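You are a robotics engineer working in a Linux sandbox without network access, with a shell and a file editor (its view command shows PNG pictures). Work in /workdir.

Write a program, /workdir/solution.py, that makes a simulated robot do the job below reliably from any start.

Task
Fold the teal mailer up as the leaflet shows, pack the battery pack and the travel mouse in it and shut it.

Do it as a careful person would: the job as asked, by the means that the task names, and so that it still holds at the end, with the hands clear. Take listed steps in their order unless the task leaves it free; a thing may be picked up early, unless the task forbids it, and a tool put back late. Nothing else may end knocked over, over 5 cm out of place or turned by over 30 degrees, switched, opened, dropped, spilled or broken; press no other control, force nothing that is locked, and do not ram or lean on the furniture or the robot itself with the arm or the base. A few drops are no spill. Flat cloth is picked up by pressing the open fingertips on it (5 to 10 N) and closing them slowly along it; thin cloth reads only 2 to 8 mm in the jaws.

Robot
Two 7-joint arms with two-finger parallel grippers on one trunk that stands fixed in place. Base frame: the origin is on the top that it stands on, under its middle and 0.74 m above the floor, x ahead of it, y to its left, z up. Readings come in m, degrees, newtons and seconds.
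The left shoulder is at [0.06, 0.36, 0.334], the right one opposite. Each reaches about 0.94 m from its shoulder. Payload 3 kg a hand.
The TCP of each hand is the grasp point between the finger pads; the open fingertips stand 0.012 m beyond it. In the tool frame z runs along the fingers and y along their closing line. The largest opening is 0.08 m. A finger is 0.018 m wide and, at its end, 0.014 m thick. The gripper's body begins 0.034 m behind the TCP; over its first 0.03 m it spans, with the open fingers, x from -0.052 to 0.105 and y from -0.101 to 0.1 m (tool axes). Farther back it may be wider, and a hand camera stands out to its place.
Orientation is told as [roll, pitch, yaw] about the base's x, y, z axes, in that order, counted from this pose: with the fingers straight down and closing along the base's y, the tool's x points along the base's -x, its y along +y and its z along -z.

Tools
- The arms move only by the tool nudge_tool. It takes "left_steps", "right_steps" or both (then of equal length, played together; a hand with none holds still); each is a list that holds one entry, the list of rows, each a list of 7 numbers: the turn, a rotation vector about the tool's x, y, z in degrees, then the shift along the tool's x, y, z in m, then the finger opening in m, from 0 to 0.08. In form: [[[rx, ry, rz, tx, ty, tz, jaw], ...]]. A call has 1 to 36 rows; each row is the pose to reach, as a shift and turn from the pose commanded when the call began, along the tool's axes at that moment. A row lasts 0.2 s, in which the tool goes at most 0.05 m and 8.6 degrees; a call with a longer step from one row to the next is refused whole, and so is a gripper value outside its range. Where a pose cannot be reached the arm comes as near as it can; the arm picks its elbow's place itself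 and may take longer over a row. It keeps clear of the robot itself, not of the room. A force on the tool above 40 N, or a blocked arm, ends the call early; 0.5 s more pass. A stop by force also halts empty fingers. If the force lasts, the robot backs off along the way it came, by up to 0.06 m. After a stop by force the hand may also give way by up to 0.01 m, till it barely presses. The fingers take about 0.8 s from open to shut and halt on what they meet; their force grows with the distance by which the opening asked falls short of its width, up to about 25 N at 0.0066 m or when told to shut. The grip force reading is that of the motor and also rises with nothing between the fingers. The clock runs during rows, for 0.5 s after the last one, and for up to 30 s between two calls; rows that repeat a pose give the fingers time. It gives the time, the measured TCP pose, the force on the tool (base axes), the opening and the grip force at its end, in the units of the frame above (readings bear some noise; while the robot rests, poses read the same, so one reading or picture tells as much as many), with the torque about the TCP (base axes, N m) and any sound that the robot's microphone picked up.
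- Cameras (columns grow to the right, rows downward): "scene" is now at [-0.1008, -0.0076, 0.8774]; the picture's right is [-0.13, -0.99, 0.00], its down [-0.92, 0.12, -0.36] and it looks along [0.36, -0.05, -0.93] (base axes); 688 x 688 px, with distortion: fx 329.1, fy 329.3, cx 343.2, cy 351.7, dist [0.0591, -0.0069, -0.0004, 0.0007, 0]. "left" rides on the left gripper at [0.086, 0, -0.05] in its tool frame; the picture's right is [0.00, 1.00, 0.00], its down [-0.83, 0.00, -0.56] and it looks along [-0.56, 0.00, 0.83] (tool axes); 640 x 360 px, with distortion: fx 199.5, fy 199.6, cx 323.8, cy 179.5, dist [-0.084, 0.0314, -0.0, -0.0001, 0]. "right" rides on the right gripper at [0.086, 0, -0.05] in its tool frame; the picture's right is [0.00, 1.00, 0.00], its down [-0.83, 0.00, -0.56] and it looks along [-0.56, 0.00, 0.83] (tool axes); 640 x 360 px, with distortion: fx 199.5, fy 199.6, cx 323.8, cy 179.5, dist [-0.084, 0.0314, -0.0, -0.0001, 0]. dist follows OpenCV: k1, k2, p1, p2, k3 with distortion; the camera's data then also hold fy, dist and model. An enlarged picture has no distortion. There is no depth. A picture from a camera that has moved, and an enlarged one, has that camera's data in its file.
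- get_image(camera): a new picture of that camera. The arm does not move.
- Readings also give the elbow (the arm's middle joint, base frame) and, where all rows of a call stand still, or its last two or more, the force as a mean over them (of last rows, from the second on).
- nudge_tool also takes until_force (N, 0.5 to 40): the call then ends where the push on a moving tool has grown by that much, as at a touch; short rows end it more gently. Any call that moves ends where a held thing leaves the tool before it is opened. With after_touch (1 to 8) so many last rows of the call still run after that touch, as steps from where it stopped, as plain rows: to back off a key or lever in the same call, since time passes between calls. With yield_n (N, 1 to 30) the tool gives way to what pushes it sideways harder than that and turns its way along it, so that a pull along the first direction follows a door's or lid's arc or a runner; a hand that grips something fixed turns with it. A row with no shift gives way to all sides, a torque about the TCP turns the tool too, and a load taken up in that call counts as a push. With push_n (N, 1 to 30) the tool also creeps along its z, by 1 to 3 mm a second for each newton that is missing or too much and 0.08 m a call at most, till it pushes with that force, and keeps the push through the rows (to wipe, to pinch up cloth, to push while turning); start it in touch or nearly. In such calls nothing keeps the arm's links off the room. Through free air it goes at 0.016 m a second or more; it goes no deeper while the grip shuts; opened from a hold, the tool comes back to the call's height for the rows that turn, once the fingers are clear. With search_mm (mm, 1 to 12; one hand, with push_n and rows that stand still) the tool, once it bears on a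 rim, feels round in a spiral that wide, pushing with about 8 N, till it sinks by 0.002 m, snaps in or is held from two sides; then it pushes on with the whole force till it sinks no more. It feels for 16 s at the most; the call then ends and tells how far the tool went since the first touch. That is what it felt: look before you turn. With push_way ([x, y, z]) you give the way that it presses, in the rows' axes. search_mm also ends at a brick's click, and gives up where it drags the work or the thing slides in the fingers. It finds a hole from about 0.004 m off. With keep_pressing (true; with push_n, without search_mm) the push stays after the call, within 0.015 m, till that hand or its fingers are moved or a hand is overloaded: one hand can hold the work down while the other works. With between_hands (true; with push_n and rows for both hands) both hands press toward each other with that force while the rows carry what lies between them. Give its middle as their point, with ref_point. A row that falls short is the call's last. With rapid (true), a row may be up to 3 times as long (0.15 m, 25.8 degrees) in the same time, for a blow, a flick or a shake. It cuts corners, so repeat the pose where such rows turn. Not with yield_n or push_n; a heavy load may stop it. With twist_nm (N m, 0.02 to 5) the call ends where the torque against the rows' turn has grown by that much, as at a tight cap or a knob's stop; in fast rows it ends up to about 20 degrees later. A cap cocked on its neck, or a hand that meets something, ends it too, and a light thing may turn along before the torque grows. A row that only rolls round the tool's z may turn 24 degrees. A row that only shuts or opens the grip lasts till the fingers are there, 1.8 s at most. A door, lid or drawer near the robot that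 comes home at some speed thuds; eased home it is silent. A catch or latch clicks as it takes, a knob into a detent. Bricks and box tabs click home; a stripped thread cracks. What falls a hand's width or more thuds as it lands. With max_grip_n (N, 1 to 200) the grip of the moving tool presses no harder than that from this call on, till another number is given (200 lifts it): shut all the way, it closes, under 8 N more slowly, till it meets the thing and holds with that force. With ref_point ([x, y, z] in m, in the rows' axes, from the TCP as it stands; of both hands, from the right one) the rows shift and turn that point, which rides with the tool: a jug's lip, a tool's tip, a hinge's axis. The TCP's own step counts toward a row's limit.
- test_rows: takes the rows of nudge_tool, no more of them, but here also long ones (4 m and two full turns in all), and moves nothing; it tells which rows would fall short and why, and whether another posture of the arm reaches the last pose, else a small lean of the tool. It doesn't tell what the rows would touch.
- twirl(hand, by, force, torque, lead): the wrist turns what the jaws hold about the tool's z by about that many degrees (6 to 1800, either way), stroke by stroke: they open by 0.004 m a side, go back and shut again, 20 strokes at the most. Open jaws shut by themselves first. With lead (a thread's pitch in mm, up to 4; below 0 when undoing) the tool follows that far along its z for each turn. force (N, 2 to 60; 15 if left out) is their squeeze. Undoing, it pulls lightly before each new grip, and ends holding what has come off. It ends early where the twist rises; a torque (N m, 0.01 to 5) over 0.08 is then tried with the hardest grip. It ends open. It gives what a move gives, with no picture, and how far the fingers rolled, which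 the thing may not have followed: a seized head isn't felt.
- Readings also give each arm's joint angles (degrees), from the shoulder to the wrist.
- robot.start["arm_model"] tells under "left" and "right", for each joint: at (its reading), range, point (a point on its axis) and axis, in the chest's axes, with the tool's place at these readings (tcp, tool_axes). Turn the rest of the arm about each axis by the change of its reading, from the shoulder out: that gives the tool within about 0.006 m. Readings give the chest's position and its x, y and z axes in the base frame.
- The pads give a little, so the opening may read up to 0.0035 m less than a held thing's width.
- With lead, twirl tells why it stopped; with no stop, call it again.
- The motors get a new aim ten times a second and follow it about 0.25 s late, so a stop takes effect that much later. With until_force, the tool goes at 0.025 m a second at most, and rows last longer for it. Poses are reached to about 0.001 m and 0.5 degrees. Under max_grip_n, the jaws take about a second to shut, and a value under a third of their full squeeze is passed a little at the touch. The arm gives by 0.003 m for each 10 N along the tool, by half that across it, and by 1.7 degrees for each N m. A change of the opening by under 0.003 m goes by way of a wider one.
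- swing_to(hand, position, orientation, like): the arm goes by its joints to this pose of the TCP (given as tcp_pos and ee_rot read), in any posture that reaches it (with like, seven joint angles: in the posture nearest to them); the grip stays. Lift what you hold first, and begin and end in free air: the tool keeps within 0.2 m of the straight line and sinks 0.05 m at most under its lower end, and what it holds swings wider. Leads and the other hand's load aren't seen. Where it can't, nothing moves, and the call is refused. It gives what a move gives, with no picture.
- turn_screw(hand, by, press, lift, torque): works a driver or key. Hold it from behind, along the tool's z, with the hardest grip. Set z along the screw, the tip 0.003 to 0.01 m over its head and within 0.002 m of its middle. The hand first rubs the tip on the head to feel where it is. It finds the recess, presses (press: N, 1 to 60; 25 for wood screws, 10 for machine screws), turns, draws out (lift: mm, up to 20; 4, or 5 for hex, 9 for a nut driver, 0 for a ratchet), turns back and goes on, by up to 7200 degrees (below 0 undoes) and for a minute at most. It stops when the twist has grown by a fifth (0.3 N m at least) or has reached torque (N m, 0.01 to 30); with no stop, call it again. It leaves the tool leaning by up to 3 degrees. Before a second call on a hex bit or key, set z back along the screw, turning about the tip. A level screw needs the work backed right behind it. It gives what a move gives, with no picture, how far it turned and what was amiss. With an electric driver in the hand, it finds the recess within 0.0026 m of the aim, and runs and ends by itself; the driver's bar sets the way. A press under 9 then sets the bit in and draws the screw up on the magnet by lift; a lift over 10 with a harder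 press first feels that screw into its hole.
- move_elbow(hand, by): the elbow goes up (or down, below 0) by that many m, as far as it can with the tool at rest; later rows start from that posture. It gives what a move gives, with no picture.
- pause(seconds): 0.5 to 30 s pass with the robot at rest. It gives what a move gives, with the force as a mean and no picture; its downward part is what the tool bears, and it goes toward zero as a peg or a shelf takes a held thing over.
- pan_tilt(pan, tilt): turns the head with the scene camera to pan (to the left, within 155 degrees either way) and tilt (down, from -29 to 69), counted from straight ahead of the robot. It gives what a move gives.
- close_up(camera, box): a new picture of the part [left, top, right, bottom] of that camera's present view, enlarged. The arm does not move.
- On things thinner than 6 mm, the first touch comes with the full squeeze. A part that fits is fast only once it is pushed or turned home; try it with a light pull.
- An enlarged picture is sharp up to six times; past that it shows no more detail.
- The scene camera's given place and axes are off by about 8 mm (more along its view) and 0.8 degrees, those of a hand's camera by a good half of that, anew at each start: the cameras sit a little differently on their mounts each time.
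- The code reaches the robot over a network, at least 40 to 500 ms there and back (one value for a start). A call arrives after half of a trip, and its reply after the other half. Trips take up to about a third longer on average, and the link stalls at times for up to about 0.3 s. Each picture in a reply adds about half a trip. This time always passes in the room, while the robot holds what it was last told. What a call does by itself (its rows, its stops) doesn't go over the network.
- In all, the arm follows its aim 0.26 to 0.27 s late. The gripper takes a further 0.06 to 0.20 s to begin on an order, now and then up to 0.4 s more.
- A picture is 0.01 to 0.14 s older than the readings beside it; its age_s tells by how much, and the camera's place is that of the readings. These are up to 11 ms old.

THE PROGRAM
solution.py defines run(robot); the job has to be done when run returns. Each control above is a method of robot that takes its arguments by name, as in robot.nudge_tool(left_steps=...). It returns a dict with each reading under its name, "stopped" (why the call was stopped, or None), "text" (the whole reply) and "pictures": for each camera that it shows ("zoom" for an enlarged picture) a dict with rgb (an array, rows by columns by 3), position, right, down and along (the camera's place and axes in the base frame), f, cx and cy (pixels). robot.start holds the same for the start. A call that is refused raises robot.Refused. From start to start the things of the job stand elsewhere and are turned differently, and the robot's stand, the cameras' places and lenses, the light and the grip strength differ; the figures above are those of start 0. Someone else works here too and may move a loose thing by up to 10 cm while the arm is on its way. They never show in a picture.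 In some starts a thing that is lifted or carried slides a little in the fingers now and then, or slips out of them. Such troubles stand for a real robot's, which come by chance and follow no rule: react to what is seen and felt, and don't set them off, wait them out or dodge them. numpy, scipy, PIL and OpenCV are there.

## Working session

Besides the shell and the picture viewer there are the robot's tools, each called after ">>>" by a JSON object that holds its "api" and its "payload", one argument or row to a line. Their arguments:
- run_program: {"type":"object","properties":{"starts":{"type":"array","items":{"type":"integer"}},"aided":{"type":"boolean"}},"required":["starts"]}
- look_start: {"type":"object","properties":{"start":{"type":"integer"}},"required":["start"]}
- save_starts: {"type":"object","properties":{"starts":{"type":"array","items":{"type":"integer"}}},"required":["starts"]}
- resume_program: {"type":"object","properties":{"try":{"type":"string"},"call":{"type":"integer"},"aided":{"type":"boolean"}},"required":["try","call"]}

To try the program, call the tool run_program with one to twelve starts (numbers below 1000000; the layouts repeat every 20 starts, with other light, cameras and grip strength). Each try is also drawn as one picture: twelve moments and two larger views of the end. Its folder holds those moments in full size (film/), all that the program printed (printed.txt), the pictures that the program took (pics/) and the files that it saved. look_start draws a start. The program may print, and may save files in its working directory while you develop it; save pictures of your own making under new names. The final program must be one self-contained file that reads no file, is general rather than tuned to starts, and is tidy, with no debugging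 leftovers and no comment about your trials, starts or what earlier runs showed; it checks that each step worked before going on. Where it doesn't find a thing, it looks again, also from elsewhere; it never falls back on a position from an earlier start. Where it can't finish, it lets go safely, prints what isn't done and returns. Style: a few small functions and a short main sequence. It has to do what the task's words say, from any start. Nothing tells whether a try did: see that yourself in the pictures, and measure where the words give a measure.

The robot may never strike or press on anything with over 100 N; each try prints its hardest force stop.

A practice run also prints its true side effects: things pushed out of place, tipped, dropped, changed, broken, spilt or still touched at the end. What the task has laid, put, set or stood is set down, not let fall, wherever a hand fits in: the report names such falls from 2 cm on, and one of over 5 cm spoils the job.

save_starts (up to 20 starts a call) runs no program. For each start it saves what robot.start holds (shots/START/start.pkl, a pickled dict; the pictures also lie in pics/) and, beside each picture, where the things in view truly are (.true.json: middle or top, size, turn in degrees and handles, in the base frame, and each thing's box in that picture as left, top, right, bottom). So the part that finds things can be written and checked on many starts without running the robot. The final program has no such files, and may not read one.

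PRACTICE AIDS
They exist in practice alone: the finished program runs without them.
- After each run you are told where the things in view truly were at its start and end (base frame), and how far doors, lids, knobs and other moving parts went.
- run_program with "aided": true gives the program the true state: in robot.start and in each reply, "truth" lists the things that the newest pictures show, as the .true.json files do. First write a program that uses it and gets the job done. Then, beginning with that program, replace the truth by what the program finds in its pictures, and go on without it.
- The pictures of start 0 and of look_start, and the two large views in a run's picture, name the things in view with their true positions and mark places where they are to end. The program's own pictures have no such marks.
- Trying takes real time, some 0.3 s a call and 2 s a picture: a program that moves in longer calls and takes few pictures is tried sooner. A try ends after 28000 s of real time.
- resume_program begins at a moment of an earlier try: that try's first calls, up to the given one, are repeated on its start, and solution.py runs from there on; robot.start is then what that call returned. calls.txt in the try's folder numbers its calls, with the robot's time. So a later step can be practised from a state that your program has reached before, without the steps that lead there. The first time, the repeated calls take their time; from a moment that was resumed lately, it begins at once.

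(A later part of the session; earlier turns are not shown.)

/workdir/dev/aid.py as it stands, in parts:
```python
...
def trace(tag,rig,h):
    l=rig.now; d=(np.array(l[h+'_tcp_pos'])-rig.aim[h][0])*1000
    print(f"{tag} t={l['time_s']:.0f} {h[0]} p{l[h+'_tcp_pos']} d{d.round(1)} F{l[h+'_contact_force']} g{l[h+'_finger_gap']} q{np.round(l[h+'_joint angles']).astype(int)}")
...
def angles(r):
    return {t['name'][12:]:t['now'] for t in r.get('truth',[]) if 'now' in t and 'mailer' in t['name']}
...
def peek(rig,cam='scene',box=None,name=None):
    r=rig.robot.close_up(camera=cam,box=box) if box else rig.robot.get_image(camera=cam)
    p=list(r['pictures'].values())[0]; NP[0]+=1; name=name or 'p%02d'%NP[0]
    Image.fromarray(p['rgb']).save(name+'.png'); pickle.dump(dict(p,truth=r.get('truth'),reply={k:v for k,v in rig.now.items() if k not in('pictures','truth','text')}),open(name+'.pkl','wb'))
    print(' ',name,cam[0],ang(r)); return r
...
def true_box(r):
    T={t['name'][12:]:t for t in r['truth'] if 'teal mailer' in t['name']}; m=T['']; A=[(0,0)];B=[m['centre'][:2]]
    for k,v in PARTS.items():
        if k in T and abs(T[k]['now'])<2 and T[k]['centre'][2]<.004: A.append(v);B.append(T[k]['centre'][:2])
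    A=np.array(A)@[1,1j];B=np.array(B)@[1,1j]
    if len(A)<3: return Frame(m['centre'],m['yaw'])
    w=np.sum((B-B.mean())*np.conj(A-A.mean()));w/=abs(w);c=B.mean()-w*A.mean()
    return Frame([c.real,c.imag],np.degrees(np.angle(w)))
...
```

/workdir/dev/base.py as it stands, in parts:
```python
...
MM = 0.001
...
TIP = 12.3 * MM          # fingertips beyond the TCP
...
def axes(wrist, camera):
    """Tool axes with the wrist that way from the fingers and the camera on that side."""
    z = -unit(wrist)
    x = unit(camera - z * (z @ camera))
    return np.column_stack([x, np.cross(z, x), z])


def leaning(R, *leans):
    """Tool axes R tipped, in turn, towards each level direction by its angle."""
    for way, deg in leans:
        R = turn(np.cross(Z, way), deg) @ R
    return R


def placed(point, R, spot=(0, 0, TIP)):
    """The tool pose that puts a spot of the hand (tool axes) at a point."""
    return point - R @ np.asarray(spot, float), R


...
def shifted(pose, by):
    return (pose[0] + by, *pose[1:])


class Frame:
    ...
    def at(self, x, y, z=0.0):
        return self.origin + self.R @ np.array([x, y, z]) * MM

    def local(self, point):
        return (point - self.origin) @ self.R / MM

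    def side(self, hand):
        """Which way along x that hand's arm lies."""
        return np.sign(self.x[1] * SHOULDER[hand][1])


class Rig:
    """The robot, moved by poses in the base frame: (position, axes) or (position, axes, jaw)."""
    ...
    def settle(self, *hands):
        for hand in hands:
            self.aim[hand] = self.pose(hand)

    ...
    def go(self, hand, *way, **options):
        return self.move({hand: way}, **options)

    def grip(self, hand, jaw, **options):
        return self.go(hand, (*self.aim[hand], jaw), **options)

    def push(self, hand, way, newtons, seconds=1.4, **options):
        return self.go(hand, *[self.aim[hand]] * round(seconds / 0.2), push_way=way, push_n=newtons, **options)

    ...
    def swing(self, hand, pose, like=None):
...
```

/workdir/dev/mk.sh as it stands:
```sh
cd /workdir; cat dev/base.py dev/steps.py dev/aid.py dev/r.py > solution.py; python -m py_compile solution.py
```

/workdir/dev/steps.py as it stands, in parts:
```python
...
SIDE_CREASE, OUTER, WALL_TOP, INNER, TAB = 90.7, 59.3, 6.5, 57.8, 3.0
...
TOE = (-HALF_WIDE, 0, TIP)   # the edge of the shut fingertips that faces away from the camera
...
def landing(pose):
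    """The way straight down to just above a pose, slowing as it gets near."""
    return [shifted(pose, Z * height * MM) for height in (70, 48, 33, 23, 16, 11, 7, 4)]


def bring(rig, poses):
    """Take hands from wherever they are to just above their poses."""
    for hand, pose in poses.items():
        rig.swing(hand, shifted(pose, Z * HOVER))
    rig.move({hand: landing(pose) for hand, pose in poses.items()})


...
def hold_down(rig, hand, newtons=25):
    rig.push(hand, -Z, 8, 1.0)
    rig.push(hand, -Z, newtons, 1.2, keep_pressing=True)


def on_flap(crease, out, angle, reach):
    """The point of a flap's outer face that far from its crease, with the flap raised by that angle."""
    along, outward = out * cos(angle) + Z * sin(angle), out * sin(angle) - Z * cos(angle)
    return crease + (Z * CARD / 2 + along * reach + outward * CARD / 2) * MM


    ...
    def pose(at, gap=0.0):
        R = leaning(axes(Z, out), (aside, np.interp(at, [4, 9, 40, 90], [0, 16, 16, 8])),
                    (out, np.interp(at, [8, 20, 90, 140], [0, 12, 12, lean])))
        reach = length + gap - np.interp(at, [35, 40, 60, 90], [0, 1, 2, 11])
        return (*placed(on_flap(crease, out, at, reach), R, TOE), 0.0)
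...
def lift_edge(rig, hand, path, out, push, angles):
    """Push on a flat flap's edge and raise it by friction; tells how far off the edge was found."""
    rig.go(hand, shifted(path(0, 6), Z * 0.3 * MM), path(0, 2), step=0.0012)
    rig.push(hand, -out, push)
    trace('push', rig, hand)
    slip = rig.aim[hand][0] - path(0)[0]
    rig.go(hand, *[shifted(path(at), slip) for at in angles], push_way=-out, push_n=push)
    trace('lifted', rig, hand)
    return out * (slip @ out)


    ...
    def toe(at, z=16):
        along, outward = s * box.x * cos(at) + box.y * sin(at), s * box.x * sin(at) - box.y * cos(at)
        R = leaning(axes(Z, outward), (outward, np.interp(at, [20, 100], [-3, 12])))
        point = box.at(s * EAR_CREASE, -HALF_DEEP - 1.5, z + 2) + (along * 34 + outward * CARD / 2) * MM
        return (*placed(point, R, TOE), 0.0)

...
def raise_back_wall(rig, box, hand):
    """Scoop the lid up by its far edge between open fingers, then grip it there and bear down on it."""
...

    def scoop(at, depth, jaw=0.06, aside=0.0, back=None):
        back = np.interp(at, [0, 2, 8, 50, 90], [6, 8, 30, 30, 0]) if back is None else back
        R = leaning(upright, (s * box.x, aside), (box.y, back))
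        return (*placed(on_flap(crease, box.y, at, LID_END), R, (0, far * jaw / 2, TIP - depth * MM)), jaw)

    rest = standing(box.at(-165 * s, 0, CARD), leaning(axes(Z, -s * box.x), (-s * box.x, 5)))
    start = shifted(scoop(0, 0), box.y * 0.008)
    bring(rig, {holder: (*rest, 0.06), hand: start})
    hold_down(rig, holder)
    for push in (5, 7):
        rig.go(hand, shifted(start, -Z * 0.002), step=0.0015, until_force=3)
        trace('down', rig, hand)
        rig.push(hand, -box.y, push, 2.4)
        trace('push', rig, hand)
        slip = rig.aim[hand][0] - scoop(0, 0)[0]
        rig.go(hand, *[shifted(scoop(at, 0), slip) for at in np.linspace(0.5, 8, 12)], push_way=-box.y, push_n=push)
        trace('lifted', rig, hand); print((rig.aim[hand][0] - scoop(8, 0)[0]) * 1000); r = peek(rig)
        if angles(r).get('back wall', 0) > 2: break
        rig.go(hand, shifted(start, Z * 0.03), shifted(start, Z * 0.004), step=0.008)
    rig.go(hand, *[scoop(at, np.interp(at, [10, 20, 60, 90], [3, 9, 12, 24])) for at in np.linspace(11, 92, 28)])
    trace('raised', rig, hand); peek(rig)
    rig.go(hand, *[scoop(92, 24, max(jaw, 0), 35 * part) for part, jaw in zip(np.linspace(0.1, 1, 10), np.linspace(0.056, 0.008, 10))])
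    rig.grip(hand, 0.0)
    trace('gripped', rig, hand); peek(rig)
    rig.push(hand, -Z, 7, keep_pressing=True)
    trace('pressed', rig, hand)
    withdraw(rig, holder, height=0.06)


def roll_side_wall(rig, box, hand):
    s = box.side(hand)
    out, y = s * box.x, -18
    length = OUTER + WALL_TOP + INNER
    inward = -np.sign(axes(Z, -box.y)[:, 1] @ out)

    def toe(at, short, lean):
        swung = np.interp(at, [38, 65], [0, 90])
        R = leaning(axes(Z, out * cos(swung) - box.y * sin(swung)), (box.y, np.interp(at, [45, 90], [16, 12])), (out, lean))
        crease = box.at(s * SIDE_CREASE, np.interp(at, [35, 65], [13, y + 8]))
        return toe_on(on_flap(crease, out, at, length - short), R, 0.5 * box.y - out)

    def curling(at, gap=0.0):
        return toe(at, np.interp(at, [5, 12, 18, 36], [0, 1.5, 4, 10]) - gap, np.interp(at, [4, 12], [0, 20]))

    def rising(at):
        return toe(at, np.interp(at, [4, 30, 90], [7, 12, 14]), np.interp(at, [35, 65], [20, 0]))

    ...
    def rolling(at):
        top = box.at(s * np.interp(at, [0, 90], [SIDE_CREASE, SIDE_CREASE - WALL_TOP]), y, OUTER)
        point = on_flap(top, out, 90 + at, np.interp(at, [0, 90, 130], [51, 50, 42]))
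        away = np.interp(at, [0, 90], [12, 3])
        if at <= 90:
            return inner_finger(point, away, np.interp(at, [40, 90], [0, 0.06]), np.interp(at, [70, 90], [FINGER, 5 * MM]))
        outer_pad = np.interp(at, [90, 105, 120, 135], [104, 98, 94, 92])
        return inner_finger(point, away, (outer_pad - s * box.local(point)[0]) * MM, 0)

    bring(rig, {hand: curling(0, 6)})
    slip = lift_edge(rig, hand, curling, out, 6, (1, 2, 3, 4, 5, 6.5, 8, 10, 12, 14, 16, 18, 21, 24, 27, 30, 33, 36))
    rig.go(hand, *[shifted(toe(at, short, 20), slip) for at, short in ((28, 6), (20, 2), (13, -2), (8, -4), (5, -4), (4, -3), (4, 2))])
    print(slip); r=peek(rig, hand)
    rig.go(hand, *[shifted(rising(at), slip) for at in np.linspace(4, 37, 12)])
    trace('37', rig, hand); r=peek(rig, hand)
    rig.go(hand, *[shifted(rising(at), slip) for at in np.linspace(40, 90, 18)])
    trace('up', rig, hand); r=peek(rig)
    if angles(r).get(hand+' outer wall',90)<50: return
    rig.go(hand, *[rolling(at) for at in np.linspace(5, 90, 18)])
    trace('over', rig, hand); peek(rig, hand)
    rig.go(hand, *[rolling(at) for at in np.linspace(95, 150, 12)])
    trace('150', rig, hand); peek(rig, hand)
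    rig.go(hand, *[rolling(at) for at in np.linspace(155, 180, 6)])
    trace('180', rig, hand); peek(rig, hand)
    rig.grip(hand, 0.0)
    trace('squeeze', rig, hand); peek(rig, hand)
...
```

>>> {"api": "resume_program", "payload": {
  "try": "040_start0",
  "call": 98,
  "aided": true
}}

```text
start 0: the program ran to its end; ended at 306 s after 18 calls; force stops 0; side effects: mailer flap is still touched; mailer left inner is still touched; picture: runs/041_start0/film.png
truly, at the start (base frame, m): teal mailer middle [0.306, -0.037, 0.002], turned 110.0 degrees; battery pack middle [0.272, 0.32, 0.008], turned -108.0 degrees; teal mailer inside top [0.302, -0.038, 0.003], turned 110.0 degrees; travel mouse middle [0.305, -0.38, 0.013], turned 96.0 degrees; teal mailer right front ear middle [0.346, 0.095, 0.002], turned to -0.0 degrees (shut 90.0, open 0.0); teal mailer front wall middle [0.384, -0.009, 0.002], turned to 0.0 degrees (shut 90.0, open 0.0); teal mailer left inner wall middle [0.369, -0.212, 0.002], turned to 0.0 degrees (shut 90.0, open 0.0); teal mailer right wall top middle [0.254, 0.107, 0.002], turned to 0.0 degrees (shut 90.0, open 0.0); teal mailer right inner wall middle [0.243, 0.138, 0.002], turned to 0.0 degrees (shut 90.0, open 0.0); teal mailer right outer wall middle [0.265, 0.076, 0.002], turned to -0.0 degrees (shut 90.0, open 0.0); teal mailer left wall top middle [0.358, -0.181, 0.002], turned to 0.0 degrees (shut 90.0, open 0.0); teal mailer left front ear middle [0.421, -0.114, 0.002], turned to -0.0 degrees (shut 90.0, open 0.0); teal mailer left outer wall middle [0.347, -0.15, 0.002], turned to -0.0 degrees (shut 90.0, open 0.0)
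truly, at the end (base frame, m): teal mailer middle [0.315, 0.005, 0.002], turned -90.0 degrees; battery pack middle [0.272, 0.32, 0.008], turned -108.0 degrees; teal mailer inside top [0.319, 0.005, 0.003], turned -90.0 degrees; travel mouse middle [0.305, -0.38, 0.013], turned 96.0 degrees; teal mailer left outer wall middle [0.315, 0.096, 0.031], turned to 89.4 degrees (shut 90.0, open 0.0); teal mailer left inner wall middle [0.315, 0.081, 0.037], turned to 109.6 degrees (shut 90.0, open 0.0); teal mailer left front ear middle [0.279, 0.093, 0.034], turned to 89.3 degrees (shut 90.0, open 0.0); teal mailer tuck flap middle [0.374, 0.005, 0.19], turned to -2.8 degrees (shut 90.0, open 0.0); teal mailer left wall top middle [0.315, 0.094, 0.063], turned to 51.5 degrees (shut 90.0, open 0.0); teal mailer left back ear middle [0.351, 0.093, 0.034], turned to 89.3 degrees (shut 90.0, open 0.0); teal mailer front wall middle [0.256, 0.005, 0.03], turned to 79.1 degrees (shut 90.0, open 0.0); teal mailer lid middle [0.378, 0.005, 0.112], turned to 14.4 degrees (shut 90.0, open 0.0); teal mailer back wall middle [0.375, 0.005, 0.031], turned to 78.9 degrees (shut 90.0, open 0.0); teal mailer right lid wing middle [0.378, -0.096, 0.112], turned to 0.4 degrees (shut 90.0, open 0.0); teal mailer right front ear middle [0.279, -0.084, 0.034], turned to 86.5 degrees (shut 90.0, open 0.0); teal mailer right back ear middle [0.352, -0.083, 0.034], turned to 87.5 degrees (shut 90.0, open 0.0)
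truly, parts that move: teal mailer right front ear turns from 90 (shut) to 0 (open) degrees: -0 at the start, -0 to 86.6 on the way, 86.5 at the end; teal mailer front wall turns from 90 (shut) to 0 (open) degrees: 0 at the start, 0 to 79.1 on the way, 79.1 at the end; teal mailer left inner wall turns from 90 (shut) to 0 (open) degrees: 0 at the start, 0 to 113.7 on the way, 109.6 at the end; teal mailer right wall top turns from 90 (shut) to 0 (open) degrees: 0 at the start, 0 to 0 on the way, 0 at the end; teal mailer right inner wall turns from 90 (shut) to 0 (open) degrees: 0 at the start, 0 to 0 on the way, 0 at the end; teal mailer right outer wall turns from 90 (shut) to 0 (open) degrees: -0 at the start, -0 to -0 on the way, -0 at the end; teal mailer left wall top turns from 90 (shut) to 0 (open) degrees: 0 at the start, -0.7 to 65.8 on the way, 51.5 at the end; teal mailer left front ear turns from 90 (shut) to 0 (open) degrees: -0 at the start, -0 to 107.6 on the way, 89.3 at the end
open t=282 l p[0.3025, 0.078, 0.0411] d[-0.3  0.4  0.1] F[0.0, -1.4, 0.2] g0.0365 q[ 20  16  23 157 -24  10  65]
  p01 l BW=77 FW=75 LBE=89 LFE=89 LIW=95 LOW=88 LWT=49 lid=19 RFE=87 TF=-5  @[0.317, 0.002, 0.002] -89.0 tilt0
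press8 t=285 l p[0.3029, 0.0776, 0.0324] d[0. 0. 0.] F[0.1, 1.2, 6.1] g0.0369 q[ 22  18  19 157 -26   9  67]
  p02 l BW=76 FW=75 LBE=89 LFE=89 LIW=100 LOW=89 LWT=49 lid=19 RFE=87 TF=-4  @[0.317, 0.002, 0.002] -89.0 tilt0
press18 t=288 l p[0.3032, 0.0771, 0.032] d[0. 0. 0.] F[-1.9, -0.4, 18.3] g0.0369 q[ 24  18  18 157 -27   9  68]
  p03 l BW=77 FW=76 LBE=90 LFE=90 LIW=98 LOW=89 LWT=51 lid=19 RFE=87 TF=-4  @[0.317, 0.002, 0.002] -89.0 tilt0
press30 t=291 l p[0.3035, 0.0766, 0.0316] d[0. 0. 0.] F[-2.2, 0.8, 27.6] g0.0369 q[ 26  18  16 157 -28   8  70]
  p04 l BW=77 FW=76 LBE=91 LFE=91 LIW=95 LOW=90 LWT=53 lid=19 RFE=87 TF=-4  @[0.317, 0.002, 0.002] -89.0 tilt0
jaw t=294 l p[0.3035, 0.0794, 0.0317] d[0. 0. 0.] F[-4.5, -0.9, 25.5] g0.0317 q[ 26  18  16 157 -28   9  69]
  p05 l BW=77 FW=77 LBE=89 LFE=89 LIW=101 LOW=89 LWT=53 lid=18 RFE=87 TF=-4  @[0.317, 0.003, 0.002] -89.0 tilt0
jaw t=297 l p[0.3036, 0.0828, 0.0318] d[0. 0. 0.] F[-3.1, -7.2, 27.1] g0.025 q[ 25  17  16 157 -29   8  69]
  p06 l BW=77 FW=77 LBE=89 LFE=89 LIW=109 LOW=89 LWT=50 lid=18 RFE=86 TF=-4  @[0.317, 0.003, 0.002] -90.0 tilt0
jaw t=299 l p[0.3042, 0.0875, 0.0319] d[0. 0. 0.] F[-2.2, -15.2, 24.7] g0.0214 q[ 24  17  16 158 -28   7  68]
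  p07 l BW=78 FW=78 LBE=89 LFE=89 LIW=113 LOW=89 LWT=51 lid=16 RFE=86 TF=-3  @[0.316, 0.006, 0.002] -90.0 tilt0
sq t=302 l p[0.304, 0.0889, 0.0319] d[-0.2  1.4  0. ] F[0.6, -11.8, 22.8] g0.0196 q[ 24  17  16 158 -28   8  67]
  p08 l BW=78 FW=78 LBE=89 LFE=89 LIW=114 LOW=90 LWT=52 lid=15 RFE=86 TF=-3  @[0.316, 0.006, 0.002] -90.0 tilt0
  p09 l BW=79 FW=79 LBE=89 LFE=89 LIW=110 LOW=89 LWT=52 lid=14 RFE=86 TF=-3  @[0.315, 0.005, 0.002] -90.0 tilt0
```

```bash
cd /workdir
python - <<'E'
s=open('dev/steps.py').read()
a=s.index("    bring(rig, {holder: (*rest, 0.06), hand: start})"); b=s.index("    rig.go(hand, *[scoop(at, np.interp(at, [10, 20")
s=s[:a]+'''    rights = [(*placed(box.at(25 * s, y, 46), upright, (0, -far * 0.03, TIP)), 0.06) for y in (-85, -62, -55, -49.5, -49.5, -62)]
    bring(rig, {holder: (*rest, 0.06), hand: rights[0]})
    hold_down(rig, holder)
    rig.go(hand, *rights, step=0.008)
    trace('fw', rig, hand)
    rig.go(hand, shifted(rights[-1], Z * 0.05), shifted(start, Z * 0.1), *landing(start))
    rig.go(hand, shifted(start, -Z * 0.002), step=0.0015, until_force=3)
    rig.push(hand, -box.y, 5, 2.4)
    trace('push', rig, hand)
    slip = rig.aim[hand][0] - scoop(0, 0)[0]
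    rig.go(hand, *[shifted(scoop(at, 0), slip) for at in np.linspace(0.5, 8, 12)], push_way=-box.y, push_n=5)
'''+s[b:]
s=s.replace("trace('raised', rig, hand); peek(rig)","trace('raised', rig, hand)").replace("trace('gripped', rig, hand); peek(rig)","trace('gripped', rig, hand)")
a=s.index("    print(slip); r=peek(rig, hand)\n    rig.go(hand, *[shifted(rising")
s=s[:a]+'''    rig.go(hand, *[shifted(rising(at), slip) for at in np.linspace(4, 90, 30)])
    rig.go(hand, *[rolling(at) for at in np.linspace(5, 90, 18)])
    trace('over', rig, hand); peek(rig, hand)
    if not rig.go(hand, *[rolling(at) for at in np.linspace(95, 145, 11)]):
        rig.go(hand, rolling(145))
    trace('145', rig, hand); peek(rig, hand)
'''
s=s.replace("out, y = s * box.x, -18","out, y = s * box.x, -24").replace("away = np.interp(at, [0, 90], [12, 3])","away = np.interp(at, [0, 110], [12, 0])")
open('dev/steps.py','w').write(s)
E
cat > dev/r.py <<'E'
def run(robot):
    rig=Rig(robot); box=true_box(peek(rig)); h='left'; o='right'
    raise_back_wall(rig,box,o)
    box=true_box(peek(rig))
    roll_side_wall(rig,box,h)
    rig.push(h,-Z,5,2.0,keep_pressing=True); trace('pin',rig,h)
    p,R=rig.pose(o); rig.settle(o)
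    rig.go(o,(p-box.y*.032-Z*.003,R),step=.004); trace('fwd',rig,o); peek(rig,h)
    rig.settle(h)
    rig.push(h,-Z,20,1.6); trace('press',rig,h); peek(rig,h)
    for jaw in (.02,.009):
        p,R=rig.aim[h]; q=p+box.x*(box.side(h)*(92.5-jaw*500)-box.local(p)[0])*MM
        rig.go(h,*[(q,R,jaw)]*6,push_way=-Z,push_n=15); trace('jaw',rig,h); peek(rig,h)
    rig.grip(h,0.0); trace('sq',rig,h); peek(rig,h)
    rig.grip(h,.03); peek(rig,h)
E
sh dev/mk.sh
```

```text
(no output)
```

>>> {"api": "resume_program", "payload": {
  "try": "029_start0",
  "call": 66,
  "aided": true
}}

```text
start 0: the program ran to its end; ended at 304 s after 42 calls; force stops 0; side effects: mailer flap is still touched; mailer left front ear is still touched; mailer lid is still touched; picture: runs/042_start0/film.png
truly, at the start (base frame, m): teal mailer middle [0.306, -0.037, 0.002], turned 110.0 degrees; battery pack middle [0.272, 0.32, 0.008], turned -108.0 degrees; teal mailer inside top [0.302, -0.038, 0.003], turned 110.0 degrees; travel mouse middle [0.305, -0.38, 0.013], turned 96.0 degrees; teal mailer right front ear middle [0.346, 0.095, 0.002], turned to -0.0 degrees (shut 90.0, open 0.0); teal mailer front wall middle [0.384, -0.009, 0.002], turned to 0.0 degrees (shut 90.0, open 0.0); teal mailer left inner wall middle [0.369, -0.212, 0.002], turned to 0.0 degrees (shut 90.0, open 0.0); teal mailer right wall top middle [0.254, 0.107, 0.002], turned to 0.0 degrees (shut 90.0, open 0.0); teal mailer right inner wall middle [0.243, 0.138, 0.002], turned to 0.0 degrees (shut 90.0, open 0.0); teal mailer right outer wall middle [0.265, 0.076, 0.002], turned to -0.0 degrees (shut 90.0, open 0.0); teal mailer left wall top middle [0.358, -0.181, 0.002], turned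 to 0.0 degrees (shut 90.0, open 0.0); teal mailer left front ear middle [0.421, -0.114, 0.002], turned to -0.0 degrees (shut 90.0, open 0.0); teal mailer left outer wall middle [0.347, -0.15, 0.002], turned to -0.0 degrees (shut 90.0, open 0.0)
truly, at the end (base frame, m): teal mailer middle [0.318, 0.003, 0.002], turned -92.0 degrees; battery pack middle [0.272, 0.32, 0.008], turned -108.0 degrees; teal mailer inside top [0.322, 0.003, 0.003], turned -92.0 degrees; travel mouse middle [0.305, -0.38, 0.013], turned 96.0 degrees; teal mailer left front ear middle [0.291, 0.092, 0.029], turned to 88.3 degrees (shut 90.0, open 0.0); teal mailer tuck flap middle [0.344, 0.002, 0.187], turned to -14.6 degrees (shut 90.0, open 0.0); teal mailer left outer wall middle [0.321, 0.123, 0.002], turned to 0.7 degrees (shut 90.0, open 0.0); teal mailer left back ear middle [0.352, 0.09, 0.03], turned to 88.1 degrees (shut 90.0, open 0.0); teal mailer left wall top middle [0.322, 0.156, 0.002], turned to 0.3 degrees (shut 90.0, open 0.0); teal mailer front wall middle [0.265, 0.004, 0.031], turned to 91.6 degrees (shut 90.0, open 0.0); teal mailer lid middle [0.359, 0.002, 0.111], turned to 18.4 degrees (shut 90.0, open 0.0); teal mailer left inner wall middle [0.323, 0.188, 0.003], turned to 0.4 degrees (shut 90.0, open 0.0); teal mailer left lid wing middle [0.362, 0.103, 0.111], turned to 0.3 degrees (shut 90.0, open 0.0); teal mailer back wall middle [0.373, 0.001, 0.031], turned to 88.1 degrees (shut 90.0, open 0.0); teal mailer right lid wing middle [0.356, -0.1, 0.111], turned to 0.4 degrees (shut 90.0, open 0.0); teal mailer right front ear middle [0.286, -0.085, 0.029], turned to 86.5 degrees (shut 90.0, open 0.0)
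truly, parts that move: teal mailer right front ear turns from 90 (shut) to 0 (open) degrees: -0 at the start, -0 to 86.6 on the way, 86.5 at the end; teal mailer front wall turns from 90 (shut) to 0 (open) degrees: 0 at the start, 0 to 92.5 on the way, 91.6 at the end; teal mailer left inner wall turns from 90 (shut) to 0 (open) degrees: 0 at the start, 0 to 0.9 on the way, 0.4 at the end; teal mailer right wall top turns from 90 (shut) to 0 (open) degrees: 0 at the start, -0.2 to 0 on the way, -0.2 at the end; teal mailer right inner wall turns from 90 (shut) to 0 (open) degrees: 0 at the start, 0 to 0.2 on the way, 0.2 at the end; teal mailer right outer wall turns from 90 (shut) to 0 (open) degrees: -0 at the start, -0 to 0.1 on the way, 0.1 at the end; teal mailer left wall top turns from 90 (shut) to 0 (open) degrees: 0 at the start, -1 to 0.3 on the way, 0.3 at the end; teal mailer left front ear turns from 90 (shut) to 0 (open) degrees: -0 at the start, -0 to 92.6 on the way, 88.3 at the end
ised t=241 r p[0.3487, -0.0249, 0.2077] d[ 0.5 -1.3  1. ] F[0.3, 1.2, 0.7] g0.0603 q[ 37  -7  12 147   2  40 -43]
gripped t=246 r p[0.3749, -0.0185, 0.2094] d[ 0.8 -1.9  0.6] F[2.5, 0.0, 0.2] g0.0028 q[  47   -7   -1  151   71   25 -108]
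pressed t=248 r p[0.3747, -0.019, 0.2092] d[0. 0. 0.] F[1.0, -3.5, 6.7] g0.0028 q[  47   -7   -1  151   71   25 -108]
  p02 s BW=81 FW=85 LBE=88 LFE=86 lid=18 RBE=88 TF=-8  @[0.328, 0.002, 0.002] -90.0 tilt0
push t=259 l p[0.3303, 0.2241, 0.0156] d[0. 0. 0.] F[0.3, 7.4, 4.3] g0.0 q[ 19  16   7 161  15  19 -79]
lifted t=264 l p[0.3295, 0.207, 0.074] d[0. 0. 0.] F[0.1, 0.0, 0.1] g0.0 q[  -2    3   26  163   49   31 -115]
over t=280 l p[0.3039, 0.0704, 0.0746] d[-0.6 -0.6  0. ] F[-0.3, -0.2, -0.1] g0.06 q[ 12   9  33 158 -12  16  57]
  p03 l BW=79 FW=85 LBE=88 LFE=86 lid=19 RFE=87 TF=-8  @[0.326, 0.002, 0.002] -90.0 tilt0
145 t=284 l p[0.3036, 0.0778, 0.0394] d[-0.4  0.6 -0.2] F[0.1, 0.1, 1.0] g0.0328 q[ 25  16  17 157 -31   8  72]
  p04 l BW=79 FW=85 LBE=88 LFE=86 lid=19 RFE=87 TF=-8  @[0.326, 0.002, 0.002] -90.0 tilt0
pin t=287 l p[0.3041, 0.0775, 0.0243] d[0. 0. 0.] F[2.3, 0.3, 4.7] g0.0328 q[ 29  19  12 156 -35   6  75]
TXT 289.9 the left wrist leant on something, up to 10 N
fwd t=290 r p[0.3444, -0.0191, 0.2062] d[ 1.8 -0.6  0.8] F[7.4, -0.7, 6.0] g0.0028 q[  49  -10    2  155   76   22 -109]
  p05 l BW=89 FW=85 LBE=88 LFE=89 lid=17 RFE=87 TF=-14  @[0.322, 0.002, 0.002] -92.0 tilt0
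TXT 293.0 the left wrist leant on something, up to 15 N
press t=293 l p[0.3051, 0.0759, 0.0227] d[0. 0. 0.] F[7.2, 1.8, 19.2] g0.0328 q[ 28  20  13 156 -34   7  74]
  p06 l BW=84 FW=89 LBE=88 LFE=91 lid=23 RFE=87 TF=-14  @[0.319, 0.002, 0.002] -94.0 tilt0
TXT 295.7 the left wrist leant on something, up to 12 N
jaw t=296 l p[0.3052, 0.0844, 0.0217] d[0. 0. 0.] F[4.2, -4.0, 16.9] g0.0204 q[ 29  20  11 156 -35   6  74]
  p07 l BW=85 FW=92 LBE=88 LFE=89 lid=21 RFE=87 TF=-12  @[0.317, 0.004, 0.002] -94.0 tilt0
TXT 298.4 the left wrist leant on something, up to 6 N
jaw t=298 l p[0.3052, 0.0886, 0.0215] d[0. 0. 0.] F[1.2, -4.8, 16.1] g0.0089 q[ 30  19  10 157 -36   5  75]
  p08 l BW=86 FW=92 LBE=88 LFE=93 lid=20 RFE=87 TF=-13  @[0.317, 0.004, 0.002] -94.0 tilt0
sq t=300 l p[0.3037, 0.091, 0.0216] d[-1.5  2.4  0.1] F[-2.0, 3.6, 17.5] g0.0028 q[ 30  19   9 157 -37   5  75]
  p09 l BW=87 FW=92 LBE=88 LFE=89 lid=19 RFE=86 TF=-14  @[0.318, 0.003, 0.002] -92.0 tilt0
  p10 l BW=88 FW=92 LBE=88 LFE=88 lid=18 RFE=86 TF=-15  @[0.318, 0.003, 0.002] -92.0 tilt0
```

```bash
cd /workdir; grep -n "" runs/042_start0/calls.txt | sed -n 80,88p
cat > dev/r.py <<'E'
def run(robot):
    rig=Rig(robot); box=true_box(peek(rig)); h='left'; s=box.side(h); out=s*box.x
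    def mk(y):
        def path(at,gap=0.,away=None):
            R=leaning(axes(Z,out),(box.y,np.interp(at,[1.5,4.5],[0,16]) if away is None else away),(out,np.interp(at,[4,12],[0,20])))
            return (*placed(on_flap(box.at(s*SIDE_CREASE,y),out,at,123.6+(3 if y>15 else 0)+gap-np.interp(at,[5,12],[0,1.5])),R,TOE),0.)
        return path
    rig.swing(h,shifted(mk(0)(0,6,16),Z*.08))
    for y in (0,27,3,24,-3,30):
        path=mk(y)
        rig.go(h,shifted(path(0,6,16),Z*.035),shifted(path(0,6,10),Z*.02),shifted(path(0,6,4),Z*.011),shifted(path(0,6),Z*.007),shifted(path(0,6),Z*.004))
        slip=lift_edge(rig,h,path,out,7,(1,1.5,2,2.5,3,3.5,4,4.5,5.5,6.5,7.5,8.5,10,11))
        print(y,slip); peek(rig,h)
        rig.go(h,shifted(path(8,6),Z*.002))
E
sh dev/mk.sh
```

```text
80:80 245.5 s nudge_tool
81:81 247.7 s nudge_tool
82:82 249.1 s nudge_tool
83:83 249.4 s get_image
84:84 251.9 s swing_to
85:85 254.6 s nudge_tool
86:86 257.0 s nudge_tool
87:87 259.3 s nudge_tool
88:88 263.7 s nudge_tool
```

>>> {"api": "resume_program", "payload": {
  "try": "042_start0",
  "call": 82,
  "aided": true
}}

```text
start 0: the program ran to its end; ended at 324 s after 38 calls; force stops 3, the hardest at 40 N; side effects: mailer flap is still touched; picture: runs/043_start0/film.png
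truly, at the start (base frame, m): teal mailer middle [0.306, -0.037, 0.002], turned 110.0 degrees; battery pack middle [0.272, 0.32, 0.008], turned -108.0 degrees; teal mailer inside top [0.302, -0.038, 0.003], turned 110.0 degrees; travel mouse middle [0.305, -0.38, 0.013], turned 96.0 degrees; teal mailer right front ear middle [0.346, 0.095, 0.002], turned to -0.0 degrees (shut 90.0, open 0.0); teal mailer front wall middle [0.384, -0.009, 0.002], turned to 0.0 degrees (shut 90.0, open 0.0); teal mailer left inner wall middle [0.369, -0.212, 0.002], turned to 0.0 degrees (shut 90.0, open 0.0); teal mailer right wall top middle [0.254, 0.107, 0.002], turned to 0.0 degrees (shut 90.0, open 0.0); teal mailer right inner wall middle [0.243, 0.138, 0.002], turned to 0.0 degrees (shut 90.0, open 0.0); teal mailer right outer wall middle [0.265, 0.076, 0.002], turned to -0.0 degrees (shut 90.0, open 0.0); teal mailer left wall top middle [0.358, -0.181, 0.002], turned to 0.0 degrees (shut 90.0, open 0.0); teal mailer left front ear middle [0.421, -0.114, 0.002], turned to -0.0 degrees (shut 90.0, open 0.0); teal mailer left outer wall middle [0.347, -0.15, 0.002], turned to -0.0 degrees (shut 90.0, open 0.0)
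truly, at the end (base frame, m): teal mailer middle [0.286, -0.006, 0.005], turned -89.0 degrees; battery pack middle [0.272, 0.32, 0.008], turned -108.0 degrees; teal mailer inside top [0.29, -0.005, 0.006], turned -89.0 degrees; travel mouse middle [0.305, -0.38, 0.013], turned 96.0 degrees; teal mailer tuck flap middle [0.375, 0.002, 0.189], turned to 6.2 degrees (shut 90.0, open 0.0); teal mailer lid middle [0.369, -0.001, 0.112], turned to 16.1 degrees (shut 90.0, open 0.0); teal mailer left inner wall middle [0.284, 0.18, 0.003], turned to 1.2 degrees (shut 90.0, open 0.0); teal mailer left wall top middle [0.285, 0.148, 0.002], turned to 1.2 degrees (shut 90.0, open 0.0); teal mailer right lid wing middle [0.37, -0.102, 0.116], turned to 0.4 degrees (shut 90.0, open 0.0); teal mailer left outer wall middle [0.285, 0.115, 0.002], turned to 1.9 degrees (shut 90.0, open 0.0); teal mailer left back ear middle [0.328, 0.084, 0.037], turned to 88.1 degrees (shut 90.0, open 0.0); teal mailer left lid wing middle [0.368, 0.1, 0.109], turned to 0.3 degrees (shut 90.0, open 0.0); teal mailer back wall middle [0.352, -0.004, 0.033], turned to 67.0 degrees (shut 90.0, open 0.0); teal mailer right back ear middle [0.33, -0.092, 0.043], turned to 87.5 degrees (shut 90.0, open 0.0); teal mailer left front ear middle [0.252, 0.084, 0.032], turned to 86.0 degrees (shut 90.0, open 0.0); teal mailer right front ear middle [0.254, -0.094, 0.038], turned to 86.5 degrees (shut 90.0, open 0.0)
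truly, parts that move: teal mailer right front ear turns from 90 (shut) to 0 (open) degrees: -0 at the start, -0 to 86.6 on the way, 86.5 at the end; teal mailer front wall turns from 90 (shut) to 0 (open) degrees: 0 at the start, 0 to 85.2 on the way, 85.1 at the end; teal mailer left inner wall turns from 90 (shut) to 0 (open) degrees: 0 at the start, 0 to 8.7 on the way, 1.2 at the end; teal mailer right wall top turns from 90 (shut) to 0 (open) degrees: 0 at the start, -0.2 to 0 on the way, -0.2 at the end; teal mailer right inner wall turns from 90 (shut) to 0 (open) degrees: 0 at the start, 0 to 0.2 on the way, 0.2 at the end; teal mailer right outer wall turns from 90 (shut) to 0 (open) degrees: -0 at the start, -0 to 0.1 on the way, 0.1 at the end; teal mailer left wall top turns from 90 (shut) to 0 (open) degrees: 0 at the start, -0.8 to 8.8 on the way, 1.2 at the end; teal mailer left front ear turns from 90 (shut) to 0 (open) degrees: -0 at the start, -0 to 86.1 on the way, 86 at the end
t hand): the force on the tool passed its limit at 40 N (the readings are from after the stop); the commanded pose is now the mea
push t=257 l p[0.3273, 0.2274, 0.0124] d[0. 0. 0.] F[-2.1, 1.3, 0.8] g0.0 q[ 26  18   3 169   7  -6 -68]
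lifted t=261 l p[0.3314, 0.224, 0.0323] d[0. 0. 0.] F[-1.8, 6.0, 0.8] g0.0 q[ -18   15   38  162   39   19 -111]
0 [-0.      0.0017 -0.    ]
  p02 l BW=78 LBE=88 LFE=86 LIW=9 LWT=9 lid=17 RBE=88 RFE=87 TF=-4  @[0.32, -0.002, 0.003] -90.0 tilt1
push t=270 l p[0.3565, 0.2226, 0.0124] d[0. 0. 0.] F[-0.8, 0.0, 0.1] g0.0 q[ 23  18   0 165  -6  -3 -61]
lifted t=273 l p[0.3592, 0.1982, 0.0341] d[0. 0. 0.] F[-0.6, 0.4, -0.1] g0.0 q[ -21   19   41  158   27   20 -100]
27 [ 0.     -0.0063  0.    ]
  p03 l BW=69 LBE=88 LFE=86 lid=15 RBE=88 RFE=87 TF=5  @[0.292, 0.001, 0.003] -89.0 tilt1
STOP 279.9 stopped in row 8 (left hand): the force on the tool passed its limit at 40 N (the readings are from after the stop); the commanded pose is now the mea
push t=282 l p[0.3319, 0.2221, 0.0124] d[0. 0. 0.] F[-0.5, 3.1, -0.3] g0.0001 q[ 28  18  -4 168 -11  -6 -54]
lifted t=286 l p[0.335, 0.2161, 0.0324] d[0. 0. 0.] F[-1.5, 4.3, 0.9] g0.0006 q[-36  21  51 163  16  16 -94]
3 [ 0.     -0.0036  0.    ]
  p04 l BW=68 LBE=88 LFE=86 LIW=8 LOW=7 LWT=8 lid=17 RBE=88 RFE=87 TF=5  @[0.292, -0.006, 0.005] -90.0 tilt2
STOP 293.6 stopped in row 4 (left hand): the force on the tool passed its limit at 40 N (the readings are from after the stop); the commanded pose is now the mea
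push t=294 l p[0.3523, 0.2275, 0.0125] d[0. 0. 0.] F[0.9, 0.1, 0.0] g0.0 q[ 21  19  -4 165 -26  -3 -45]
lifted t=297 l p[0.3556, 0.2036, 0.0341] d[0. 0. 0.] F[-0.3, 1.0, -0.2] g0.0 q[-37  24  51 160   6  17 -85]
24 [ 0.     -0.0013  0.    ]
  p05 l BW=68 LBE=88 LFE=86 lid=16 RBE=88 RFE=87 TF=5  @[0.29, -0.004, 0.004] -89.0 tilt2
push t=306 l p[0.3248, 0.2187, 0.0127] d[0. 0. 0.] F[-0.8, 4.5, 1.0] g0.0 q[ 28  18 -10 166 -40  -5 -31]
lifted t=310 l p[0.3278, 0.2026, 0.0341] d[0. 0. 0.] F[0.4, 0.2, 0.2] g0.0 q[-46  27  55 164 -12  14 -72]
-3 [ 0.    -0.007  0.   ]
  p06 l BW=67 LBE=88 LFE=86 LOW=2 lid=16 RBE=88 RFE=86 TF=6  @[0.287, -0.006, 0.005] -89.0 tilt2
push t=318 l p[0.3588, 0.2182, 0.0124] d[0. 0. 0.] F[0.0, 0.2, -0.7] g0.0 q[  9  20   4 159 -55   1 -22]
lifted t=322 l p[0.3618, 0.1926, 0.0339] d[0. 0. 0.] F[0.2, -0.6, 0.1] g0.0 q[-44  30  53 158 -16  18 -68]
30 [ 0.0001 -0.0107  0.    ]
  p07 l BW=67 LBE=88 LFE=86 LOW=2 lid=16 RBE=88 RFE=86 TF=6  @[0.287, -0.006, 0.005] -89.0 tilt2
```

```bash
cd /workdir
python - <<'E'
s=open('dev/steps.py').read()
a=s.index("    bring(rig, {hand: curling(0, 6)})"); b=s.index("    rig.go(hand, *[shifted(rising(at), slip) for at in np.linspace(4, 90, 30)])")
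s=s[:a]+'''    bring(rig, {hand: curling(0, 6)})
    for _ in range(3):
        slip = lift_edge(rig, hand, curling, out, 6, (1, 2, 3, 4, 5, 6.5, 8, 10, 12, 14, 16, 18, 21, 24, 27, 30, 33, 36))
        rig.go(hand, *[shifted(toe(at, short, 20), slip) for at, short in ((28, 6), (20, 2), (13, -2), (8, -4), (5, -4), (4, -3))])
        A = angles(peek(rig, hand))
        if A.get(hand+' outer wall',0)*2+A.get(hand+' wall top',0)>5: break
        rig.go(hand, *landing(curling(0, 6))[-3:])
    rig.go(hand, shifted(toe(4, 2, 20), slip))
'''+s[b:]
s=s.replace("out, y = s * box.x, -24","out, y = s * box.x, -26").replace("away = np.interp(at, [0, 110], [12, 0])","away = np.interp(at, [0, 130], [12, -6])")
s=s.replace("rig.go(hand, shifted(path(0, 6), Z * 0.3 * MM), path(0, 2), step=0.0012)","rig.go(hand, shifted(path(0, 6), Z * 0.8 * MM), shifted(path(0, 2), Z * 0.4 * MM), step=0.0012)")
open('dev/steps.py','w').write(s)
E
cat > dev/r.py <<'E'
def run(robot):
    rig=Rig(robot); h='left'; o='right'; rig.jaw[o]=0.
    box=true_box(peek(rig))
    roll_side_wall(rig,box,h)
    rig.push(h,-Z,5,2.0,keep_pressing=True); trace('pin',rig,h)
    p,R=rig.pose(o); rig.settle(o)
    rig.go(o,(p-box.y*.030-Z*.003,R),step=.004); trace('fwd',rig,o); peek(rig,h)
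    rig.settle(h)
    rig.push(h,-Z,20,1.6); trace('press',rig,h); peek(rig,h)
    for jaw in (.02,.009):
        p,R=rig.aim[h]; q=p+box.x*(box.side(h)*(92.5-jaw*500)-box.local(p)[0])*MM
        rig.go(h,*[(q,R,jaw)]*6,push_way=-Z,push_n=15); trace('jaw',rig,h); peek(rig,h)
    rig.grip(h,0.0); trace('sq',rig,h); peek(rig,h)
    rig.grip(h,.03); peek(rig,h)
E
sh dev/mk.sh
```

```text
(no output)
```

>>> {"api": "resume_program", "payload": {
  "try": "042_start0",
  "call": 82,
  "aided": true
}}

```text
start 0: the program ran to its end; ended at 318 s after 34 calls; force stops 0; side effects: mailer flap is still touched; mailer left side is still touched; mailer left back ear is still touched; picture: runs/044_start0/film.png
truly, at the start (base frame, m): teal mailer middle [0.306, -0.037, 0.002], turned 110.0 degrees; battery pack middle [0.272, 0.32, 0.008], turned -108.0 degrees; teal mailer inside top [0.302, -0.038, 0.003], turned 110.0 degrees; travel mouse middle [0.305, -0.38, 0.013], turned 96.0 degrees; teal mailer right front ear middle [0.346, 0.095, 0.002], turned to -0.0 degrees (shut 90.0, open 0.0); teal mailer front wall middle [0.384, -0.009, 0.002], turned to 0.0 degrees (shut 90.0, open 0.0); teal mailer left inner wall middle [0.369, -0.212, 0.002], turned to 0.0 degrees (shut 90.0, open 0.0); teal mailer right wall top middle [0.254, 0.107, 0.002], turned to 0.0 degrees (shut 90.0, open 0.0); teal mailer right inner wall middle [0.243, 0.138, 0.002], turned to 0.0 degrees (shut 90.0, open 0.0); teal mailer right outer wall middle [0.265, 0.076, 0.002], turned to -0.0 degrees (shut 90.0, open 0.0); teal mailer left wall top middle [0.358, -0.181, 0.002], turned to 0.0 degrees (shut 90.0, open 0.0); teal mailer left front ear middle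 [0.421, -0.114, 0.002], turned to -0.0 degrees (shut 90.0, open 0.0); teal mailer left outer wall middle [0.347, -0.15, 0.002], turned to -0.0 degrees (shut 90.0, open 0.0)
truly, at the end (base frame, m): teal mailer middle [0.286, 0.003, 0.002], turned -90.0 degrees; battery pack middle [0.272, 0.32, 0.008], turned -108.0 degrees; teal mailer inside top [0.29, 0.003, 0.003], turned -90.0 degrees; travel mouse middle [0.305, -0.38, 0.013], turned 96.0 degrees; teal mailer tuck flap middle [0.346, 0.002, 0.182], turned to -10.4 degrees (shut 90.0, open 0.0); teal mailer left back ear middle [0.332, 0.09, 0.038], turned to 90.2 degrees (shut 90.0, open 0.0); teal mailer left outer wall middle [0.286, 0.123, 0.003], turned to 2.7 degrees (shut 90.0, open 0.0); teal mailer left front ear middle [0.253, 0.092, 0.032], turned to 86.0 degrees (shut 90.0, open 0.0); teal mailer left wall top middle [0.286, 0.156, 0.005], turned to 10.8 degrees (shut 90.0, open 0.0); teal mailer left inner wall middle [0.286, 0.187, 0.013], turned to 1.0 degrees (shut 90.0, open 0.0); teal mailer lid middle [0.357, 0.002, 0.105], turned to 39.9 degrees (shut 90.0, open 0.0); teal mailer back wall middle [0.354, 0.002, 0.028], turned to 61.7 degrees (shut 90.0, open 0.0); teal mailer left lid wing middle [0.357, 0.104, 0.105], turned to 0.3 degrees (shut 90.0, open 0.0); teal mailer front wall middle [0.229, 0.003, 0.031], turned to 84.6 degrees (shut 90.0, open 0.0); teal mailer right lid wing middle [0.357, -0.099, 0.105], turned to 0.4 degrees (shut 90.0, open 0.0); teal mailer right back ear middle [0.332, -0.086, 0.038], turned to 87.5 degrees (shut 90.0, open 0.0)
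truly, parts that move: teal mailer right front ear turns from 90 (shut) to 0 (open) degrees: -0 at the start, -0 to 86.6 on the way, 86.6 at the end; teal mailer front wall turns from 90 (shut) to 0 (open) degrees: 0 at the start, 0 to 85.1 on the way, 84.6 at the end; teal mailer left inner wall turns from 90 (shut) to 0 (open) degrees: 0 at the start, 0 to 10.8 on the way, 1 at the end; teal mailer right wall top turns from 90 (shut) to 0 (open) degrees: 0 at the start, 0 to 0 on the way, 0 at the end; teal mailer right inner wall turns from 90 (shut) to 0 (open) degrees: 0 at the start, 0 to 0 on the way, 0 at the end; teal mailer right outer wall turns from 90 (shut) to 0 (open) degrees: -0 at the start, -0 to -0 on the way, -0 at the end; teal mailer left wall top turns from 90 (shut) to 0 (open) degrees: 0 at the start, -0.7 to 11.8 on the way, 10.8 at the end; teal mailer left front ear turns from 90 (shut) to 0 (open) degrees: -0 at the start, -0 to 86.1 on the way, 86 at the end
  p01 s BW=81 FW=85 LBE=88 LFE=86 lid=18 RBE=88 TF=-8  @[0.329, 0.002, 0.002] -90.0 tilt0
push t=259 l p[0.3306, 0.2251, 0.0156] d[0. 0. 0.] F[-0.5, 1.4, 3.7] g0.0 q[ 19  16   7 160  17  19 -80]
lifted t=263 l p[0.3294, 0.2089, 0.0736] d[0. 0. 0.] F[-0.4, -0.5, -0.1] g0.0 q[  -1    3   24  163   49   31 -115]
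  p02 l BW=80 LBE=88 LFE=86 lid=18 RBE=88 RFE=87 TF=-8  @[0.327, 0.003, 0.002] -90.0 tilt0
push t=272 l p[0.3314, 0.2247, 0.0156] d[0. 0. 0.] F[-1.8, 5.9, -0.1] g0.0 q[ 20  16   6 160  16  20 -80]
lifted t=276 l p[0.3311, 0.2088, 0.0744] d[0. 0. 0.] F[0.4, 1.9, 0.0] g0.0 q[   0    3   24  163   49   31 -114]
  p03 l BW=79 LBE=88 LFE=86 LOW=5 lid=18 RBE=88 RFE=87 TF=-7  @[0.325, 0.002, 0.002] -90.0 tilt0
over t=294 l p[0.302, 0.0709, 0.0747] d[-0.7 -0.6  0.1] F[0.2, -1.3, 0.8] g0.0599 q[ 15   9  30 159 -19  13  64]
  p04 l BW=64 FW=85 LBE=88 LFE=86 LOW=4 LWT=11 lid=20 RBE=88 TF=5  @[0.286, 0.002, 0.002] -89.0 tilt0
145 t=298 l p[0.3005, 0.0771, 0.0397] d[-1.  -0.6  0.2] F[-0.2, -0.4, 1.0] g0.0331 q[ 37  16   3 156 -57   5  97]
  p05 l BW=64 FW=85 LBE=88 LFE=86 LOW=4 LWT=11 lid=20 RBE=88 TF=5  @[0.286, 0.002, 0.002] -89.0 tilt0
pin t=302 l p[0.3004, 0.0769, 0.0238] d[0. 0. 0.] F[-0.9, -0.2, 3.1] g0.0331 q[ 42  20  -2 154 -64   3 104]
fwd t=304 r p[0.346, -0.0187, 0.2022] d[ 0.5 -0.3  1.7] F[1.7, -1.7, 9.4] g0.0031 q[  49   -9    1  154   76   22 -109]
  p06 l BW=64 FW=85 LBE=89 LFE=86 LOW=4 LWT=11 lid=36 RBE=88 TF=-9  @[0.286, 0.002, 0.002] -89.0 tilt0
press t=307 l p[0.2999, 0.0758, 0.0228] d[0. 0. 0.] F[-4.9, 1.1, 19.8] g0.0331 q[ 45  20  -5 153 -66   3 107]
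  p07 l BW=66 FW=85 LBE=90 LFE=86 LOW=4 LWT=11 lid=35 RBE=88 TF=-9  @[0.286, 0.002, 0.002] -89.0 tilt0
jaw t=310 l p[0.2999, 0.0857, 0.0225] d[0. 0. 0.] F[-2.6, 0.2, 14.2] g0.0204 q[ 45  20  -6 154 -68   2 107]
  p08 l BW=65 FW=85 LBE=84 LFE=86 LOW=4 LWT=11 lid=36 RBE=88 TF=-9  @[0.286, 0.002, 0.002] -90.0 tilt0
jaw t=313 l p[0.2993, 0.0899, 0.0175] d[0. 0. 0.] F[-6.7, 0.4, 10.4] g0.0084 q[ 46  21  -9 154 -72   0 110]
  p09 l BW=62 FW=85 LBE=87 LFE=86 LOW=4 LWT=11 lid=40 RBE=88 TF=-10  @[0.286, 0.002, 0.002] -90.0 tilt0
sq t=315 l p[0.2996, 0.0898, 0.0174] d[ 0.3 -0.1 -0.1] F[-5.5, 0.1, 10.0] g0.002 q[ 46  21  -9 154 -72   0 110]
  p10 l BW=62 FW=85 LBE=90 LFE=86 LOW=4 LWT=11 lid=40 RBE=88 TF=-10  @[0.286, 0.002, 0.002] -90.0 tilt0
  p11 l BW=62 FW=85 LBE=90 LFE=86 LOW=3 LWT=11 lid=40 RBE=88 TF=-10  @[0.286, 0.003, 0.002] -90.0 tilt0
```

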